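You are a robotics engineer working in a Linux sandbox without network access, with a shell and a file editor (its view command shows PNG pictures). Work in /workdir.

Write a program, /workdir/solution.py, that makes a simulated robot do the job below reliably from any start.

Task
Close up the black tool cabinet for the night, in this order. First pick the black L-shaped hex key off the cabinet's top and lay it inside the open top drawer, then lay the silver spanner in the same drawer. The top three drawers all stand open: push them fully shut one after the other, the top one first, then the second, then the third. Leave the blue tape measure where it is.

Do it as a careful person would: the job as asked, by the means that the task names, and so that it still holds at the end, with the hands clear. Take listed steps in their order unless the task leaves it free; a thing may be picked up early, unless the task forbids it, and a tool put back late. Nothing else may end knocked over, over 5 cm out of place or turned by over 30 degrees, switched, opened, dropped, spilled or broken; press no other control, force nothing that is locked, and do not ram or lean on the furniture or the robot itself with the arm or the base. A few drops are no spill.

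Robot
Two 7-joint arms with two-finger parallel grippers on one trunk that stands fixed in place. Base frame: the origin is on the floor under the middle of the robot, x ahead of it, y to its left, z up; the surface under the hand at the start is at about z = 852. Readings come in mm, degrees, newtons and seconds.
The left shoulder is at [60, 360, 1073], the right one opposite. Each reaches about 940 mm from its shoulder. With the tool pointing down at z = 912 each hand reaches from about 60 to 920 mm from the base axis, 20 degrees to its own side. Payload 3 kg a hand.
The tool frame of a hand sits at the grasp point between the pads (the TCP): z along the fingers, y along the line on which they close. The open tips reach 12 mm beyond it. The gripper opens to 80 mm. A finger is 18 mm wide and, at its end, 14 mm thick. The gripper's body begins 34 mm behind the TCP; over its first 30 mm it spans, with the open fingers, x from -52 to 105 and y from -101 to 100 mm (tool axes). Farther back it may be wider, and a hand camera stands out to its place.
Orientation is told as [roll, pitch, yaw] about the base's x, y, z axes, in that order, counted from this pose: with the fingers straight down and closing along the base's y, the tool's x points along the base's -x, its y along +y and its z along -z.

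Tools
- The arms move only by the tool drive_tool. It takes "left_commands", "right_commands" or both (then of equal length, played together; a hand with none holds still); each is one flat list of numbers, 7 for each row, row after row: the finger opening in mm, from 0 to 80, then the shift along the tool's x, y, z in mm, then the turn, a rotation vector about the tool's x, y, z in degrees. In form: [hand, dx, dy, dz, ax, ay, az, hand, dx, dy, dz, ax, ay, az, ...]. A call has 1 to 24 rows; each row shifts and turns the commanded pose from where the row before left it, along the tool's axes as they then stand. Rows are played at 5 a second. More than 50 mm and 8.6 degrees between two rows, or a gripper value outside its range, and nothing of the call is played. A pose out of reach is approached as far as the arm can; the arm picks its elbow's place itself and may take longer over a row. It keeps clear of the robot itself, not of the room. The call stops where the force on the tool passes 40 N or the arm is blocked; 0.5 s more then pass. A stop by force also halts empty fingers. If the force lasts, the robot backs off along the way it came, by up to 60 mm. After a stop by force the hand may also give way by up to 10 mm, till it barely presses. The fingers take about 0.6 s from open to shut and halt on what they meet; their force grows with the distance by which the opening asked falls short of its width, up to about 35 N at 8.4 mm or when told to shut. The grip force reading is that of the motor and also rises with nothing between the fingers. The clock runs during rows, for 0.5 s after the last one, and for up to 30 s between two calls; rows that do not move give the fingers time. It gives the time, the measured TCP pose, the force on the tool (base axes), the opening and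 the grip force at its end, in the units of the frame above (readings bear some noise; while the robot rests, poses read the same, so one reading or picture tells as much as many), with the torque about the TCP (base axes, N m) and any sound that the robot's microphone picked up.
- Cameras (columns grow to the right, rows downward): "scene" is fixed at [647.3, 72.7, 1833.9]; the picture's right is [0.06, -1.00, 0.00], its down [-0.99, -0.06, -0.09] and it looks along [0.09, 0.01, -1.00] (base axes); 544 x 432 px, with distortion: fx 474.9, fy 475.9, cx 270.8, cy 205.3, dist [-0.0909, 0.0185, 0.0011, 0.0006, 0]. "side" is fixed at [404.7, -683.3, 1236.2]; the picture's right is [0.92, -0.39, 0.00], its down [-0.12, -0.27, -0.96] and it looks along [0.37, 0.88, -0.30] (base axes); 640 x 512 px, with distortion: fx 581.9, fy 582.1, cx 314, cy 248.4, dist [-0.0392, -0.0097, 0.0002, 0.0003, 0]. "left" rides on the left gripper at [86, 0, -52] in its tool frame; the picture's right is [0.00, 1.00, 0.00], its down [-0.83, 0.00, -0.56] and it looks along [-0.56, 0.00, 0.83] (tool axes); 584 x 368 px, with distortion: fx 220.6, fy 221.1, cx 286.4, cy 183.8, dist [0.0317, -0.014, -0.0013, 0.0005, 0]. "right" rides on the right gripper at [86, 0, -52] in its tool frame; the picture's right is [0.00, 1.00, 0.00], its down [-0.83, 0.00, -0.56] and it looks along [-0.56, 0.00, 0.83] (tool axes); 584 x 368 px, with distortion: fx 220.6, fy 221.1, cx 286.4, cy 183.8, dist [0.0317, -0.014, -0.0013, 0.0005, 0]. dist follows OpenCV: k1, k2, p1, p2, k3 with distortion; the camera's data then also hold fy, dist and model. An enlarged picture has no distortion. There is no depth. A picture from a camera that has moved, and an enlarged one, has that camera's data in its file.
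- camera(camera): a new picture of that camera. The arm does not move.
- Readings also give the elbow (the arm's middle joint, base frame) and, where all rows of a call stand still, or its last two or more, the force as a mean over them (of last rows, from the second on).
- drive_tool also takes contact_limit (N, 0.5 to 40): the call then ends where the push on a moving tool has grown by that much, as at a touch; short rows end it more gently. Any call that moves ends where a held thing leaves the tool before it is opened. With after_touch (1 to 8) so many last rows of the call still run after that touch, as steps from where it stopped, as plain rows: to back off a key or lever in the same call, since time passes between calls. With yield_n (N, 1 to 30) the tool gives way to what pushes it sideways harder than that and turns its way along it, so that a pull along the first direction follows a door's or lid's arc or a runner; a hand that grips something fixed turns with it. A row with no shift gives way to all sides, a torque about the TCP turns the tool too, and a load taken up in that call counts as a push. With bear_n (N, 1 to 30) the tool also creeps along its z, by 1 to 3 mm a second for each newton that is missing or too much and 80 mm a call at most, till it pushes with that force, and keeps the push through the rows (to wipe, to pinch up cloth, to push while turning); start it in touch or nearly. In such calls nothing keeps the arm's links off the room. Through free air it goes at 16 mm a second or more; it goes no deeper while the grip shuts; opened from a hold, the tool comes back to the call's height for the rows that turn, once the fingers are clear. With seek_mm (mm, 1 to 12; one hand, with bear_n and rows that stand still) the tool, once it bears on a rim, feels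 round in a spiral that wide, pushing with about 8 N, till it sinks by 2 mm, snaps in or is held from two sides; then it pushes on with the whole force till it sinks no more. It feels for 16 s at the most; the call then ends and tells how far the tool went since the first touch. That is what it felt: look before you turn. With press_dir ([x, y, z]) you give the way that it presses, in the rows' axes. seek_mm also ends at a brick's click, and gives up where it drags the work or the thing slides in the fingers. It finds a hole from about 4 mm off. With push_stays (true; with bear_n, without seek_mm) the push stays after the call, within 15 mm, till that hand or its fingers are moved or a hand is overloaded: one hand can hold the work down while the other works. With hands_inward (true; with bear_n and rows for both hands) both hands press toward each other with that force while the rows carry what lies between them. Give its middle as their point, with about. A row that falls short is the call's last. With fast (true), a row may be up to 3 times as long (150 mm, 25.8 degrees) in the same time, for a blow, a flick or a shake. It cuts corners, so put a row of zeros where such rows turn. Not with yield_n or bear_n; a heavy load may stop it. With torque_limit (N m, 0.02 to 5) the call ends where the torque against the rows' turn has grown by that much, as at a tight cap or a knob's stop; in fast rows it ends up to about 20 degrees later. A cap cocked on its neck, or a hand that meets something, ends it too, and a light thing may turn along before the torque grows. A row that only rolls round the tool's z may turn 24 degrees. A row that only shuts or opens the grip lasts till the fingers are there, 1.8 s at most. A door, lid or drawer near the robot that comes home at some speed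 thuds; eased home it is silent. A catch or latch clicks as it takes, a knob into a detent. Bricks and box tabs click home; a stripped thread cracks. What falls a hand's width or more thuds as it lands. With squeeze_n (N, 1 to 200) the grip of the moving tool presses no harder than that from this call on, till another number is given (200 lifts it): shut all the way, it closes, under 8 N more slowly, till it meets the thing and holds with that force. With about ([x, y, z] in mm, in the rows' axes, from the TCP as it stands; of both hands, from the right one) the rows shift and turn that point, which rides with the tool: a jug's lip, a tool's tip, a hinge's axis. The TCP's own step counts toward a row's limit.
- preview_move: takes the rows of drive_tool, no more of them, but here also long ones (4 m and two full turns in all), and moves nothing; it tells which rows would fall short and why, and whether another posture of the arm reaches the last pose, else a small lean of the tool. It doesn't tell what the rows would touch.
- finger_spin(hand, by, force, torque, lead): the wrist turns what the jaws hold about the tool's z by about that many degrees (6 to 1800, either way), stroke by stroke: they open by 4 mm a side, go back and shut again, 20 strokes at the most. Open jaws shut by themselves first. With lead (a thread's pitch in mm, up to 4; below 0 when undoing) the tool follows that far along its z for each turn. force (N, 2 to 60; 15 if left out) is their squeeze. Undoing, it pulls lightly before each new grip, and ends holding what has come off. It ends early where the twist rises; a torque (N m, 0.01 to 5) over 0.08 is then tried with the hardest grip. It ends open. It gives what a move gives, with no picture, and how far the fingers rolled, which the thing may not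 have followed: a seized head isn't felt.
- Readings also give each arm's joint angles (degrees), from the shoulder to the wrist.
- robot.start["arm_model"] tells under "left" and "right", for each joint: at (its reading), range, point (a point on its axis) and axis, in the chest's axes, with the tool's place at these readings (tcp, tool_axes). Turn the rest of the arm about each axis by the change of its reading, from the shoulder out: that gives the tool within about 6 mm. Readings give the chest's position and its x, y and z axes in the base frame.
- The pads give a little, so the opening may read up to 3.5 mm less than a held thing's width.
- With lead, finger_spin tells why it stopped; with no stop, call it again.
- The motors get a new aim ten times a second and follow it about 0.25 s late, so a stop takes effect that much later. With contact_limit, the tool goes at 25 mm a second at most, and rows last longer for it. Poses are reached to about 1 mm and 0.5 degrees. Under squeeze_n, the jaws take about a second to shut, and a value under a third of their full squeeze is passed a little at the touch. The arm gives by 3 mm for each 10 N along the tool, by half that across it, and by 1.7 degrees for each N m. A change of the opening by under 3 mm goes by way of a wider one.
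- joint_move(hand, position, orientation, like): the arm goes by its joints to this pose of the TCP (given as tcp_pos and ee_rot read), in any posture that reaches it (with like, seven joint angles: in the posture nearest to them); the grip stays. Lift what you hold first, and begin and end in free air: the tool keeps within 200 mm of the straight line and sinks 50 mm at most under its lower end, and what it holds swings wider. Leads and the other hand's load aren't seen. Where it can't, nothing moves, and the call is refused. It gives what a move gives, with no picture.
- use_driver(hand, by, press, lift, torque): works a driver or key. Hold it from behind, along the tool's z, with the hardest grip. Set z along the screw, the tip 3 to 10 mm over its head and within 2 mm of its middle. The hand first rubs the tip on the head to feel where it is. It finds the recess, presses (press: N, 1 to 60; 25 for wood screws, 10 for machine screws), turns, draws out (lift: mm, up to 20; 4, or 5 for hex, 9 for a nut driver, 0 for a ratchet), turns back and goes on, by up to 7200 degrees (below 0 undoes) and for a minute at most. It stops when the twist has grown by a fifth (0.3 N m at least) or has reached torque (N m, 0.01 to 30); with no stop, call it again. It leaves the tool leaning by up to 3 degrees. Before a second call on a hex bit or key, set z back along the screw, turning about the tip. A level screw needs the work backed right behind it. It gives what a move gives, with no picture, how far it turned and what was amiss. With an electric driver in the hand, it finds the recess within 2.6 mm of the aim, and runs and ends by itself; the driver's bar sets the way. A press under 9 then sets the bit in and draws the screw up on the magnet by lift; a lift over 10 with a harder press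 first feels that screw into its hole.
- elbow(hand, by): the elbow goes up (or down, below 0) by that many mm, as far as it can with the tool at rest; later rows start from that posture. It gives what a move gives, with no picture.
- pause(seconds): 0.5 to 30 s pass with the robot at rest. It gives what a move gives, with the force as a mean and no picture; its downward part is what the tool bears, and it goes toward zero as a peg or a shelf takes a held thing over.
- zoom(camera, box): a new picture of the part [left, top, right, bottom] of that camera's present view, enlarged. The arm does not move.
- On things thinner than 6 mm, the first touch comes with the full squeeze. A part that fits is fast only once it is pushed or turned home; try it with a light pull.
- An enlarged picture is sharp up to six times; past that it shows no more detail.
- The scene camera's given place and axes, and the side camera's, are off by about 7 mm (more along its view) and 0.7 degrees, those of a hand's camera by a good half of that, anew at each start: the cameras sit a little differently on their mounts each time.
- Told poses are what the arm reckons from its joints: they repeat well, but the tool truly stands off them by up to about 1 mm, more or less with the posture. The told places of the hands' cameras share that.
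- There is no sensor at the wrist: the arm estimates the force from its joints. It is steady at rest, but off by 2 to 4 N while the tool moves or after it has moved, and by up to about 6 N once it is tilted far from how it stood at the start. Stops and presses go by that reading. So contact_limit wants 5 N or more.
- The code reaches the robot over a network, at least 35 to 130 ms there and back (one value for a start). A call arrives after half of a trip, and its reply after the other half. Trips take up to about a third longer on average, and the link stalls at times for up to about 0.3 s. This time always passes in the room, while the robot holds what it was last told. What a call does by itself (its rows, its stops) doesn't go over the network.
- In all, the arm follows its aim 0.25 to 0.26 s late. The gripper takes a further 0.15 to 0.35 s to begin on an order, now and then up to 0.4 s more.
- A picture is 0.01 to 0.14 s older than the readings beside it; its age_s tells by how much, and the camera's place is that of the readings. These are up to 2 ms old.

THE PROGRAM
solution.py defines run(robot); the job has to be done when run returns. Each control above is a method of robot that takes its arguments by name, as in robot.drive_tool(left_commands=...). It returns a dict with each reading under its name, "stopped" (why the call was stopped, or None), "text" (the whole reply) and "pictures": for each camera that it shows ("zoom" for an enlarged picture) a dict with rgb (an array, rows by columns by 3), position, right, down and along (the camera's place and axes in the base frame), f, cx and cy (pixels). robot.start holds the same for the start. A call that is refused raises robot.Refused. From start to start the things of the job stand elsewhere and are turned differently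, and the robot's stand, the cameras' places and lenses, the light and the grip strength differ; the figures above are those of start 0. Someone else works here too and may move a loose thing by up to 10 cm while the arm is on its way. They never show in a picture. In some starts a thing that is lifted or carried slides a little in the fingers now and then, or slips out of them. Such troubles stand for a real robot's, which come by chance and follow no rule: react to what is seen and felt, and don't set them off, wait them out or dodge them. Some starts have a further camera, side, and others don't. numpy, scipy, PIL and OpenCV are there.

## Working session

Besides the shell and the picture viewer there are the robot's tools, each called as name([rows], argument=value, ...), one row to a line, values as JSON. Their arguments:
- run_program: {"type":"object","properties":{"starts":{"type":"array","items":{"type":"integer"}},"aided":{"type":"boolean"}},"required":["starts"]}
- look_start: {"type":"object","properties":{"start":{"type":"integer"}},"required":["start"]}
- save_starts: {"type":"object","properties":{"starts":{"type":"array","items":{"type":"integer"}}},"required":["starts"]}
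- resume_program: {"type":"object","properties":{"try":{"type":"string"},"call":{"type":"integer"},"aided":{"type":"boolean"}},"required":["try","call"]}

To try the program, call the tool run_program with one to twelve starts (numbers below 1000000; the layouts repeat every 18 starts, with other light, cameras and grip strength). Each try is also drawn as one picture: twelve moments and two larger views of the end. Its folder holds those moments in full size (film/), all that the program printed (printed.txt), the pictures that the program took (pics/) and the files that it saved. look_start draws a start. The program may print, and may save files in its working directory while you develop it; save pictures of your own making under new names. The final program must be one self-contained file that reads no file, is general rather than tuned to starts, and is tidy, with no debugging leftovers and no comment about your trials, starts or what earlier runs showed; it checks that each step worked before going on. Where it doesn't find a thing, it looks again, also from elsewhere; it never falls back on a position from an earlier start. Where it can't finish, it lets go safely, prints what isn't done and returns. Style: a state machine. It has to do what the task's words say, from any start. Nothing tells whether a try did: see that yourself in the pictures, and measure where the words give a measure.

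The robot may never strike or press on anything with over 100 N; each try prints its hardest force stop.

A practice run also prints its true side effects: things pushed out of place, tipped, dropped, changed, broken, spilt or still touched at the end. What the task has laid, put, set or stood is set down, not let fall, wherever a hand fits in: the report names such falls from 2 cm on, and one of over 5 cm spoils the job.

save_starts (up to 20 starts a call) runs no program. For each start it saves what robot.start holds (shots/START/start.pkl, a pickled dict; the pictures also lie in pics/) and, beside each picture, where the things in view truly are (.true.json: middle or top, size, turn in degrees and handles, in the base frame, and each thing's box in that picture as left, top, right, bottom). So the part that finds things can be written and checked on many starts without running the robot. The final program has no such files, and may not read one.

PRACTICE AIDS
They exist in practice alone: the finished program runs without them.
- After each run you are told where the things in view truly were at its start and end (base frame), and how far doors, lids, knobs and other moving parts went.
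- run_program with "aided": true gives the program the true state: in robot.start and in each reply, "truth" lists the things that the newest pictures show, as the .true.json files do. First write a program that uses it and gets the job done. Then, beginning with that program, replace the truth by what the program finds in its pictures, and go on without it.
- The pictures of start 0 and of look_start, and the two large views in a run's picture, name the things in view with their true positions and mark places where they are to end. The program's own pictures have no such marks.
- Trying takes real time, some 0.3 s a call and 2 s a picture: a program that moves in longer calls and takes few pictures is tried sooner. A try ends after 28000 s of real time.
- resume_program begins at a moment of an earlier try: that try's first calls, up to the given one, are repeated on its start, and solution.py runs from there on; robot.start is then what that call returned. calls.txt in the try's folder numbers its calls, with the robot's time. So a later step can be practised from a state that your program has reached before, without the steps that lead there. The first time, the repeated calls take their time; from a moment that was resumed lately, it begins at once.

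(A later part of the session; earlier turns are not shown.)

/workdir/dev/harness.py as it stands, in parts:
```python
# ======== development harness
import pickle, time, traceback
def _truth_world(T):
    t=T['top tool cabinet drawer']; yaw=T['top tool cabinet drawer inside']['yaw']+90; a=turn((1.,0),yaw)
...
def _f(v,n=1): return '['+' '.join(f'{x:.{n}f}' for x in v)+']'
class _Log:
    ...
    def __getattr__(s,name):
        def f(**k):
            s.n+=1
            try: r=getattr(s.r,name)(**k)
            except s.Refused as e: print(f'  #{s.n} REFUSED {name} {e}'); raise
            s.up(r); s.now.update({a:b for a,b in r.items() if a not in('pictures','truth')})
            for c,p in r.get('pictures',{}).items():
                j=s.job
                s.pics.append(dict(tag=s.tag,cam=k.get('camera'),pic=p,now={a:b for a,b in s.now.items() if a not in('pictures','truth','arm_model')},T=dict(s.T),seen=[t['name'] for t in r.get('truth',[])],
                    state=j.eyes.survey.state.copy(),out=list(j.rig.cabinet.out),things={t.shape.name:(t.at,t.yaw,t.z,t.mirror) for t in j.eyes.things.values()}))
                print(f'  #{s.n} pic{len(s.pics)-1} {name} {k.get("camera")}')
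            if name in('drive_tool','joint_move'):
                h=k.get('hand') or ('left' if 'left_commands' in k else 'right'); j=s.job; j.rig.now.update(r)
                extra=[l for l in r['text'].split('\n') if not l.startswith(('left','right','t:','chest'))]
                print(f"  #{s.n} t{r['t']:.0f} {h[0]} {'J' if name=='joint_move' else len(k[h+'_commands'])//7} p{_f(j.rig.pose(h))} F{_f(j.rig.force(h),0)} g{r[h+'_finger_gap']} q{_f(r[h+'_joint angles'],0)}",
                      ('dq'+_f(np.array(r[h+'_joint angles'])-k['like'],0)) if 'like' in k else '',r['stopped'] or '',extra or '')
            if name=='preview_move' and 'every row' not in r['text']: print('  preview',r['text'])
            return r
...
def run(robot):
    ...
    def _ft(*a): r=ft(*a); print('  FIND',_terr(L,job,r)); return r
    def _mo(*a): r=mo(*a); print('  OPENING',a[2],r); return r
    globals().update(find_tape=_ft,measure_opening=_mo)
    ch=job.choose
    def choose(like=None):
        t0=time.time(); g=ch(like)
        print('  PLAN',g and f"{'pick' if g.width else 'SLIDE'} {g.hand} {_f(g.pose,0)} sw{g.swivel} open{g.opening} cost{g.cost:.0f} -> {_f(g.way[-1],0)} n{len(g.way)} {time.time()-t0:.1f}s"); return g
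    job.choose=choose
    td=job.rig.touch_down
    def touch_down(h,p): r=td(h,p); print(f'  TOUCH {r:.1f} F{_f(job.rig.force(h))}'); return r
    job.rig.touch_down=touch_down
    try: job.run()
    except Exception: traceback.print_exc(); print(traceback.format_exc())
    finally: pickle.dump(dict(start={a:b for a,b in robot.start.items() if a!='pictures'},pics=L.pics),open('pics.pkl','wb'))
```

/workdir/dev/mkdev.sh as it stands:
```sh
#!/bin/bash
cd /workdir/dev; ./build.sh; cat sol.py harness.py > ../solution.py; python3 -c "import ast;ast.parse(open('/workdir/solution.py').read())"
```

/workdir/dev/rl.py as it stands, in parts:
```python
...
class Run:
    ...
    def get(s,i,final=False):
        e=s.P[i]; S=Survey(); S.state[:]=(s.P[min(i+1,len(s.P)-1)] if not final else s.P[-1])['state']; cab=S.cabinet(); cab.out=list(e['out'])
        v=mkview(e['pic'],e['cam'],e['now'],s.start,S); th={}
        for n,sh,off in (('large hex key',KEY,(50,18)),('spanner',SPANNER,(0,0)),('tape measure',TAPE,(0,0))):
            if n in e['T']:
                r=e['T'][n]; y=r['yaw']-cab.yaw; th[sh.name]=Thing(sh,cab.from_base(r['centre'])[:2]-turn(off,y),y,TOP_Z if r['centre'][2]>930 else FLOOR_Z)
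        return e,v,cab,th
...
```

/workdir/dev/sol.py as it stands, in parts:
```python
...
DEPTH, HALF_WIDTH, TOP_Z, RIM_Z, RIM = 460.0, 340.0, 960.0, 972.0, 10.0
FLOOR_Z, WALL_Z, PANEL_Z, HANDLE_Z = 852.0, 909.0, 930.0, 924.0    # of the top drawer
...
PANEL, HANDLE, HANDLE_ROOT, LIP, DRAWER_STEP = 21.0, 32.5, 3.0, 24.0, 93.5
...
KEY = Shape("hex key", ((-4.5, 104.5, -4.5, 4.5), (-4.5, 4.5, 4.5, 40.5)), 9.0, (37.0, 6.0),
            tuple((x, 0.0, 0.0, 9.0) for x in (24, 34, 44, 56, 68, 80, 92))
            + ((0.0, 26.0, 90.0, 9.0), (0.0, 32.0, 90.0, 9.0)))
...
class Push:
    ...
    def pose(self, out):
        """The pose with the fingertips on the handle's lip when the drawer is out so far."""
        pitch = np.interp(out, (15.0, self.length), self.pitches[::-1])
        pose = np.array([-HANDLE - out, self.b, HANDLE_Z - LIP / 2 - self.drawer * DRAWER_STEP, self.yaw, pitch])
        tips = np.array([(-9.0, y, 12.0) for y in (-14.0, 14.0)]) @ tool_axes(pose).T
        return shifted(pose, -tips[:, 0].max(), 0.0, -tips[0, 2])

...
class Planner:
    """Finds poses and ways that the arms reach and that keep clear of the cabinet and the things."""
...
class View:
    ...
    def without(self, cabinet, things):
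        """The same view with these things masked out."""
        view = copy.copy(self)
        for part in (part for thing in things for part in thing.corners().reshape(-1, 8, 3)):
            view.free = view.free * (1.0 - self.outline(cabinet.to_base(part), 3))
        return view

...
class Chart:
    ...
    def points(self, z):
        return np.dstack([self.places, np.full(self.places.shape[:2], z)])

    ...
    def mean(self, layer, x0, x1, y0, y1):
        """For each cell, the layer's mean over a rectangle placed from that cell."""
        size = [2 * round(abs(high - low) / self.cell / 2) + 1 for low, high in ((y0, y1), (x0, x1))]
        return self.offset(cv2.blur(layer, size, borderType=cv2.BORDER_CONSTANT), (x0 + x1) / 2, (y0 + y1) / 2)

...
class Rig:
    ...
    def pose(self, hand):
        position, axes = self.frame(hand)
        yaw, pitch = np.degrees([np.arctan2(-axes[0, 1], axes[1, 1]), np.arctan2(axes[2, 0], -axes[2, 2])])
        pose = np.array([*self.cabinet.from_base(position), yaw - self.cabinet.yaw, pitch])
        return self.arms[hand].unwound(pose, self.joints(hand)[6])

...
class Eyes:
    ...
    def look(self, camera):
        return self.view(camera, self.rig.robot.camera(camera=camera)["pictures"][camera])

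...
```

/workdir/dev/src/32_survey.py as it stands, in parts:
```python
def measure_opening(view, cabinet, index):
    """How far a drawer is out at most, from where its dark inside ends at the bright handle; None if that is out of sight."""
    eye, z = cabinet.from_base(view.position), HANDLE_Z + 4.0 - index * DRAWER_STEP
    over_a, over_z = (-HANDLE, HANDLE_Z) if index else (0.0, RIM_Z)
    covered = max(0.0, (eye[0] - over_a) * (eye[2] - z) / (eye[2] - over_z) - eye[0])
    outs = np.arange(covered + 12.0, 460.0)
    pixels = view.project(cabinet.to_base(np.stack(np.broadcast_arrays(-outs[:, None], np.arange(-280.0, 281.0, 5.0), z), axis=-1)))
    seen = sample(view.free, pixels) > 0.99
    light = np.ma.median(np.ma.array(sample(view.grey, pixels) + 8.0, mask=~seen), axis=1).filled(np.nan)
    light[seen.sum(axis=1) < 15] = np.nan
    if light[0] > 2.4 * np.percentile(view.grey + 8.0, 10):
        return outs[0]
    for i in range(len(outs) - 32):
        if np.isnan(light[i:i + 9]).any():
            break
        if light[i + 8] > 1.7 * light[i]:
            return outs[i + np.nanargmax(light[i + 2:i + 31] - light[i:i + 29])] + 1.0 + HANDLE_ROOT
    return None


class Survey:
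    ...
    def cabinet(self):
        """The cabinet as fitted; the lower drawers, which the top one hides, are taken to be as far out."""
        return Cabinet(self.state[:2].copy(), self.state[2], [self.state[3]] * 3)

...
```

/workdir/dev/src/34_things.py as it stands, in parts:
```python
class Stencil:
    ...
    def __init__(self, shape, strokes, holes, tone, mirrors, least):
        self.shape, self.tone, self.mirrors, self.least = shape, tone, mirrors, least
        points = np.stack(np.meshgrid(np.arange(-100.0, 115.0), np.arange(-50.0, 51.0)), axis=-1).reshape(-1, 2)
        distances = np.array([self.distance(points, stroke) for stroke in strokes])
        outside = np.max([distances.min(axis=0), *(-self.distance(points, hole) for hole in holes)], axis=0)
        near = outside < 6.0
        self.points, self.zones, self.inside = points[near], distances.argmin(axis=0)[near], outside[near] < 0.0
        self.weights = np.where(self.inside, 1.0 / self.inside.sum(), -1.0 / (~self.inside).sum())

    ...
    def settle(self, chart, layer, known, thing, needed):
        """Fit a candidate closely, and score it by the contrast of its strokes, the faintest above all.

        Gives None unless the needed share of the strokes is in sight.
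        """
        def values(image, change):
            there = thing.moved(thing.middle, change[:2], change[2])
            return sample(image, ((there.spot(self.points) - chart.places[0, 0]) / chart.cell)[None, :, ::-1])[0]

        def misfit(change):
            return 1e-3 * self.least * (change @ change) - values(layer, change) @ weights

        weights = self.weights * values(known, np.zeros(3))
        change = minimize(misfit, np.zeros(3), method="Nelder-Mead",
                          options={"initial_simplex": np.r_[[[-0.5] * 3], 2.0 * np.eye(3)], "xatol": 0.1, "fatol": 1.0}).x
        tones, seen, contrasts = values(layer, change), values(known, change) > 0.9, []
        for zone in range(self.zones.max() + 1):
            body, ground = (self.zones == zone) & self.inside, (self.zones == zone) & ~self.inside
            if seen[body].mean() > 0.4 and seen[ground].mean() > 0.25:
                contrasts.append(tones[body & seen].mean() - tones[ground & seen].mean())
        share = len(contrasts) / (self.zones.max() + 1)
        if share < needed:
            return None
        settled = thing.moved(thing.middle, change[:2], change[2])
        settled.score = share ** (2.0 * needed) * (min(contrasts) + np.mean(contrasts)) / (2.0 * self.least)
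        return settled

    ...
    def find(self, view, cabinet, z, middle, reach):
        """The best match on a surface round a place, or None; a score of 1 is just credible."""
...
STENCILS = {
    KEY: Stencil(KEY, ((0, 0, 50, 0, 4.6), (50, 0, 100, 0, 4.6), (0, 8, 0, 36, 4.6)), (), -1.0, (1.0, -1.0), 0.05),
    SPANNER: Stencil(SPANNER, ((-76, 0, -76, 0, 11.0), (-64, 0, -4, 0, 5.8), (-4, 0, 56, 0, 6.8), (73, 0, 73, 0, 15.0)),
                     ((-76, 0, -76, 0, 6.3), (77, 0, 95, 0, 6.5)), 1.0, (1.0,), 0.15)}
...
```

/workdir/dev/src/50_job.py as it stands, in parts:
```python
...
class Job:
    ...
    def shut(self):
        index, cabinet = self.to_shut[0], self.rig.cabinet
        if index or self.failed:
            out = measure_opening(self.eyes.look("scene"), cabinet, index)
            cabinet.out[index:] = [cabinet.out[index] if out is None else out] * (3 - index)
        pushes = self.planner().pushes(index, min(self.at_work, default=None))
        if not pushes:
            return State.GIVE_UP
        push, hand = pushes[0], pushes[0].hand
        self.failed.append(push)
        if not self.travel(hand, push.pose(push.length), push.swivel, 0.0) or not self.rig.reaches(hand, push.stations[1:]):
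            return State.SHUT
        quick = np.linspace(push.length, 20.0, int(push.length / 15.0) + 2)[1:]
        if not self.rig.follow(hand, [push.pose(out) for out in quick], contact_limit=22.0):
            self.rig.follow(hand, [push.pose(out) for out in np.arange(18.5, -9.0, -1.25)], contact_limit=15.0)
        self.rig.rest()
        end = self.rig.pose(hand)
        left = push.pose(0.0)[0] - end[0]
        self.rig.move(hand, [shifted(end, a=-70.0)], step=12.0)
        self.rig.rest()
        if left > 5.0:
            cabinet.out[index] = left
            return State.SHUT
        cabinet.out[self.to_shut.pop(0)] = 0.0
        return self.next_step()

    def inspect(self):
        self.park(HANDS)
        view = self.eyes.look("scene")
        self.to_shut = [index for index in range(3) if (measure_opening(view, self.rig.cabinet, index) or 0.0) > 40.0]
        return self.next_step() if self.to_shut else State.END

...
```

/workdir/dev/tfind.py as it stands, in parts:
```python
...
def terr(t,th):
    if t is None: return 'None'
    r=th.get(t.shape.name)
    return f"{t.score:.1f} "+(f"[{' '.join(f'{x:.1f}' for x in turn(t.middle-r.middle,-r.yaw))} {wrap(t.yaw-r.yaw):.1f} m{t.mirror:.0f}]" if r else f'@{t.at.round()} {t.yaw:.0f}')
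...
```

View /workdir/dev/m1.png

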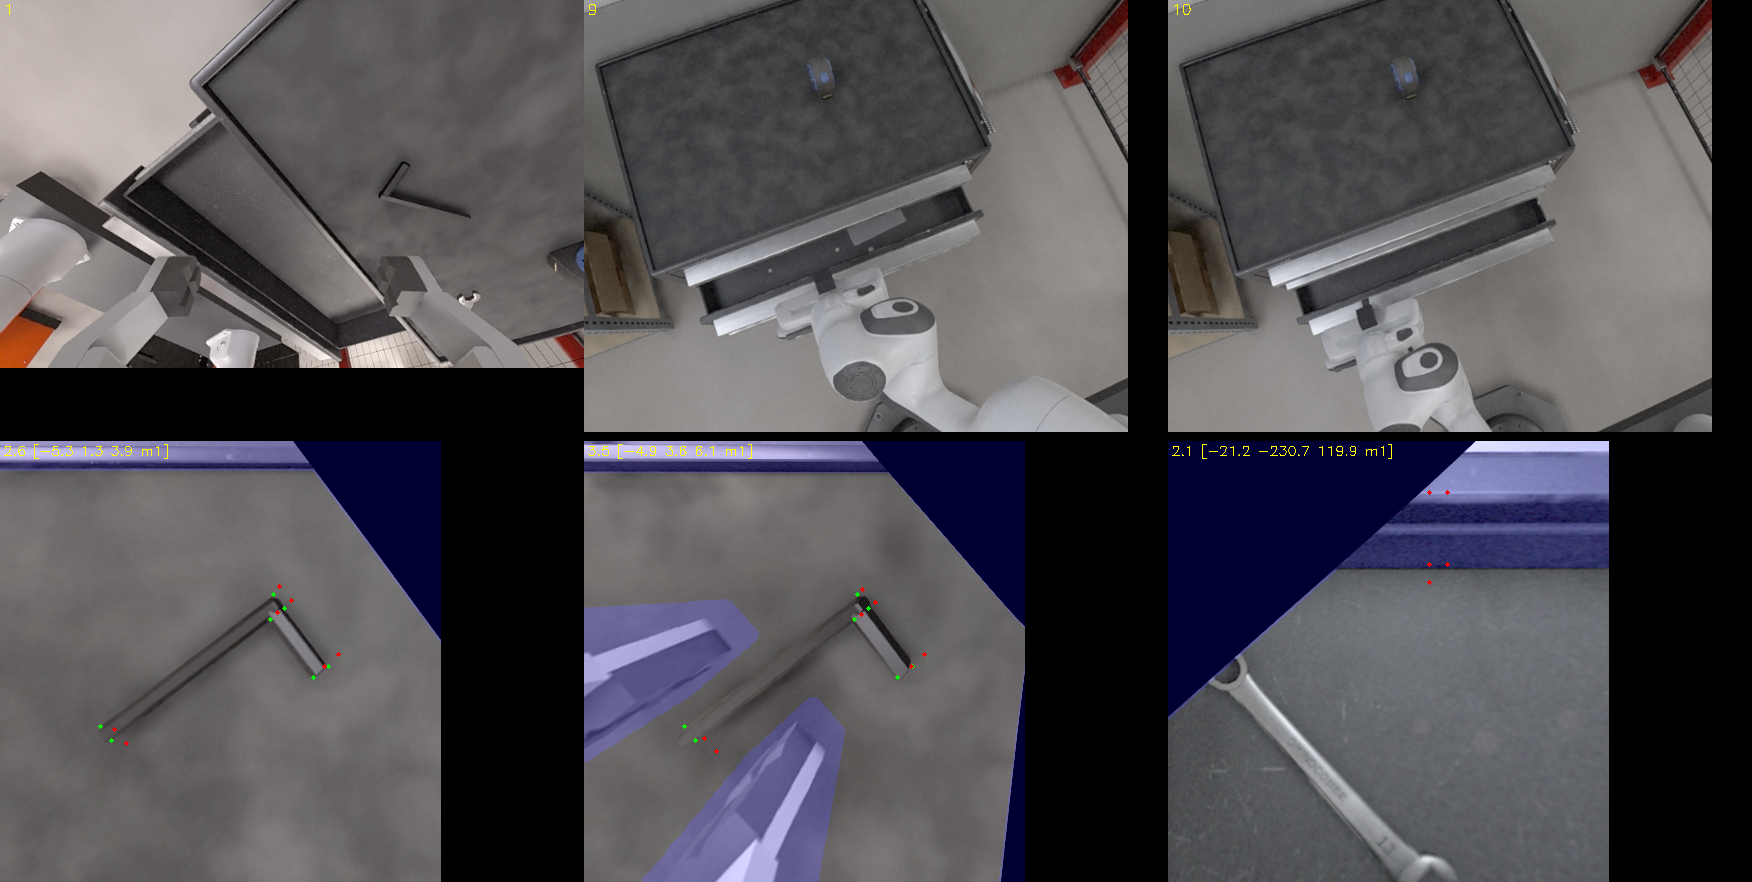

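```bash
cd /workdir/dev; python3 - <<'E'
p='src/32_survey.py'; s=open(p).read()
old=s[s.index("    over_a, over_z ="):s.index("    outs = np.arange(covered")]
new='''    overhangs = [(0.0, RIM_Z)] + [(-HANDLE, HANDLE_Z - upper * DRAWER_STEP - down) for upper in range(index) for down in (0.0, LIP)]
    covered = max(0.0, *((eye[0] - a) * (eye[2] - z) / (eye[2] - height) - eye[0] for a, height in overhangs))
'''
s=s.replace(old,new)
s=s.replace('''"""How far a drawer is out at most, from where its dark inside ends at the bright handle; None if that is out of sight."""''',
'''"""How far a drawer is out, from where its dark inside ends at the bright handle; 0 if no inside shows, None if it is hidden."""''')
s=s.replace("        return outs[0]\n","        return 0.0\n")
open(p,'w').write(s)
p='src/50_job.py'; s=open(p).read()
s=s.replace('''            out = measure_opening(self.eyes.look("scene"), cabinet, index)
            cabinet.out[index:] = [cabinet.out[index] if out is None else out] * (3 - index)
''','''            out = measure_opening(self.eyes.look("scene"), cabinet, index) or cabinet.out[index]
            cabinet.out[index:] = [out] * (3 - index)
''')
s=s.replace("if (measure_opening(view, self.rig.cabinet, index) or 0.0) > 40.0]","if measure_opening(view, self.rig.cabinet, index)]")
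open(p,'w').write(s)

p='src/34_things.py'; s=open(p).read()
s=s.replace('''        self.weights = np.where(''','''        x0, y0, x1, y1, _ = np.array(strokes)[self.zones].T
        self.left = (x1 - x0) * (self.points[:, 1] - y0) > (y1 - y0) * (self.points[:, 0] - x0)
        self.weights = np.where(''')
s=s.replace('''            if seen[body].mean() > 0.4 and seen[ground].mean() > 0.25:
                contrasts.append(tones[body & seen].mean() - tones[ground & seen].mean())
''','''            flanks = [ground & side for side in (self.left, ~self.left) if (ground & side).any()]
            if seen[body].mean() > 0.4 and all(seen[flank].mean() > 0.2 for flank in flanks):
                contrasts.append(tones[body & seen].mean() - max(tones[flank & seen].mean() for flank in flanks))
''')
open(p,'w').write(s)

p='harness.py'; s=open(p).read()
s=s.replace("import pickle, time, traceback\n","""import pickle, time, traceback, builtins
_LOG=[]
def print(*a):
    t=' '.join(map(str,a)); _LOG.append(t)
    if not t.startswith(('  ','==')): builtins.print(t)
""")
s=s.replace("if not l.startswith(('left','right','t:','chest'))]","if not l.startswith(('left','right','t:','chest','stop'))]").replace("r['stopped'] or ''","(r['stopped'] or '').split(';')[0].replace('the force on the tool','F').replace('(the readings are from after the stop)','')")
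s=s.replace("    finally: pickle","    finally:\n        open('log.txt','w').write('\\n'.join(_LOG)); builtins.print(' '.join(l.split()[1][:4] for l in _LOG if l.startswith('==')))\n        pickle")
s=s.replace("    td=job.rig.touch_down","""    pp=Planner.pushes
    def pushes(*a):
        r=pp(*a); print('  PUSH',r[0] if r else None,r and _f(r[0].pose(0.))); return r
    Planner.pushes=pushes
    td=job.rig.touch_down""")
s=s.replace("except Exception: traceback.print_exc(); print","except Exception: print")
open(p,'w').write(s)
E
./mkdev.sh; cat > t1.py <<'E'
from rl import *
R=Run('006_')
for i,k in ((9,1),(10,2),(11,2),(10,1),(10,0),(9,0),(12,2)):
    e,v,cab,th=R.get(i); print(i,k,measure_opening(v,cab,k))
for i,z in ((3,TOP_Z),(4,TOP_Z),(8,FLOOR_Z)):
    e,v,cab,th=R.get(i); t=th['hex key']; mid=t.middle if i!=8 else (-150,-130); print(terr(STENCILS[KEY].find(v.without(cab,[th['spanner']]),cab,z,mid,130),th))
E
python3 t1.py
```

```text
9 1 101.48155256496779
10 2 100.6060645585388
11 2 88.6060645585388
10 1 0.0
10 0 0.0
9 0 0.0
12 2 86.6060645585388
1.8 [-5.3 1.3 3.9 m1]
3.4 [-4.9 3.6 6.1 m1]
None
```

```bash
cd /workdir/dev; ls -la . src; wc -l src/*.py harness.py; cat build.sh mkdev.sh; ls ../runs
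```

```text
.:
total 4420
drwxr-xr-x 3 agent agent    4096 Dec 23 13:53 .
drwxr-xr-x 7 agent agent    4096 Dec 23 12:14 ..
-rwxr-xr-x 1 agent agent      51 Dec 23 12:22 build.sh
-rw-r--r-- 1 agent agent    1462 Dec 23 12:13 common.py
-rw-r--r-- 1 agent agent    8815 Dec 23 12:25 exp1.py
-rw-r--r-- 1 agent agent    5148 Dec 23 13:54 harness.py
-rw-r--r-- 1 agent agent 1444626 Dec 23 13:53 m1.png
-rw-r--r-- 1 agent agent 2812111 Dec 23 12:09 m2.png
-rwxr-xr-x 1 agent agent     152 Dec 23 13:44 mkdev.sh
-rw-r--r-- 1 agent agent    1672 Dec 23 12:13 mlib.py
-rw-r--r-- 1 agent agent     510 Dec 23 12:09 mont.py
-rw-r--r-- 1 agent agent   18802 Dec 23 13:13 mounts.pkl
-rw-r--r-- 1 agent agent   18802 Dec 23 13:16 mounts2.pkl
-rw-r--r-- 1 agent agent     679 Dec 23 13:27 plot.py
-rw-r--r-- 1 agent agent    1067 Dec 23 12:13 rect.py
-rw-r--r-- 1 agent agent    1404 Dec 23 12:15 rect2.py
-rw-r--r-- 1 agent agent     324 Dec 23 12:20 rect3.py
-rw-r--r-- 1 agent agent    1812 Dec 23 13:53 rl.py
-rw-r--r-- 1 agent agent     461 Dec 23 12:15 show.py
-rw-r--r-- 1 agent agent   83381 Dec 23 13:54 sol.py
drwxr-xr-x 2 agent agent    4096 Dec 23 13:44 src
-rw-r--r-- 1 agent agent     619 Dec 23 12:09 summ.py
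-rw-r--r-- 1 agent agent     361 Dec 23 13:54 t1.py
-rw-r--r-- 1 agent agent    1148 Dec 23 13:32 tdbg.py
-rw-r--r-- 1 agent agent     678 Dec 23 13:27 tdbg2.py
-rw-r--r-- 1 agent agent    3762 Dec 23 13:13 tdims.py
-rw-r--r-- 1 agent agent    5275 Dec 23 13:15 tdims2.py
-rw-r--r-- 1 agent agent    1079 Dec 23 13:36 tfind.py
-rw-r--r-- 1 agent agent     869 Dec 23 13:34 tpatch.py
-rw-r--r-- 1 agent agent    1571 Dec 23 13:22 tplan.py
-rw-r--r-- 1 agent agent    2613 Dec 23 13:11 tprof.py
-rw-r--r-- 1 agent agent    1157 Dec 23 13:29 tsee.py
-rw-r--r-- 1 agent agent     865 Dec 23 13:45 tstand.py
-rw-r--r-- 1 agent agent    1731 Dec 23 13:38 ttape.py
-rw-r--r-- 1 agent agent     643 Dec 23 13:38 ttape2.py

src:
total 112
drwxr-xr-x 2 agent agent  4096 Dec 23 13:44 .
drwxr-xr-x 3 agent agent  4096 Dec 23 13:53 ..
-rw-r--r-- 1 agent agent   643 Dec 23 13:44 00_head.py
-rw-r--r-- 1 agent agent 15135 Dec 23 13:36 10_geom.py
-rw-r--r-- 1 agent agent 18077 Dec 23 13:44 20_plan.py
-rw-r--r-- 1 agent agent  8497 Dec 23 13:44 30_view.py
-rw-r--r-- 1 agent agent  9240 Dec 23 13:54 32_survey.py
-rw-r--r-- 1 agent agent  8872 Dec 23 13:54 34_things.py
-rw-r--r-- 1 agent agent  5367 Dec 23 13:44 40_rig.py
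-rw-r--r-- 1 agent agent  2726 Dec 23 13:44 45_eyes.py
-rw-r--r-- 1 agent agent 14824 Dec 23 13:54 50_job.py
   17 src/00_head.py
  307 src/10_geom.py
  337 src/20_plan.py
  146 src/30_view.py
  146 src/32_survey.py
  139 src/34_things.py
  121 src/40_rig.py
   54 src/45_eyes.py
  316 src/50_job.py
   84 harness.py
 1667 total
#!/bin/bash
cd /workdir/dev; cat src/*.py > sol.py
#!/bin/bash
cd /workdir/dev; ./build.sh; cat sol.py harness.py > ../solution.py; python3 -c "import ast;ast.parse(open('/workdir/solution.py').read())"
002_start3
003_start0
006_start1
```

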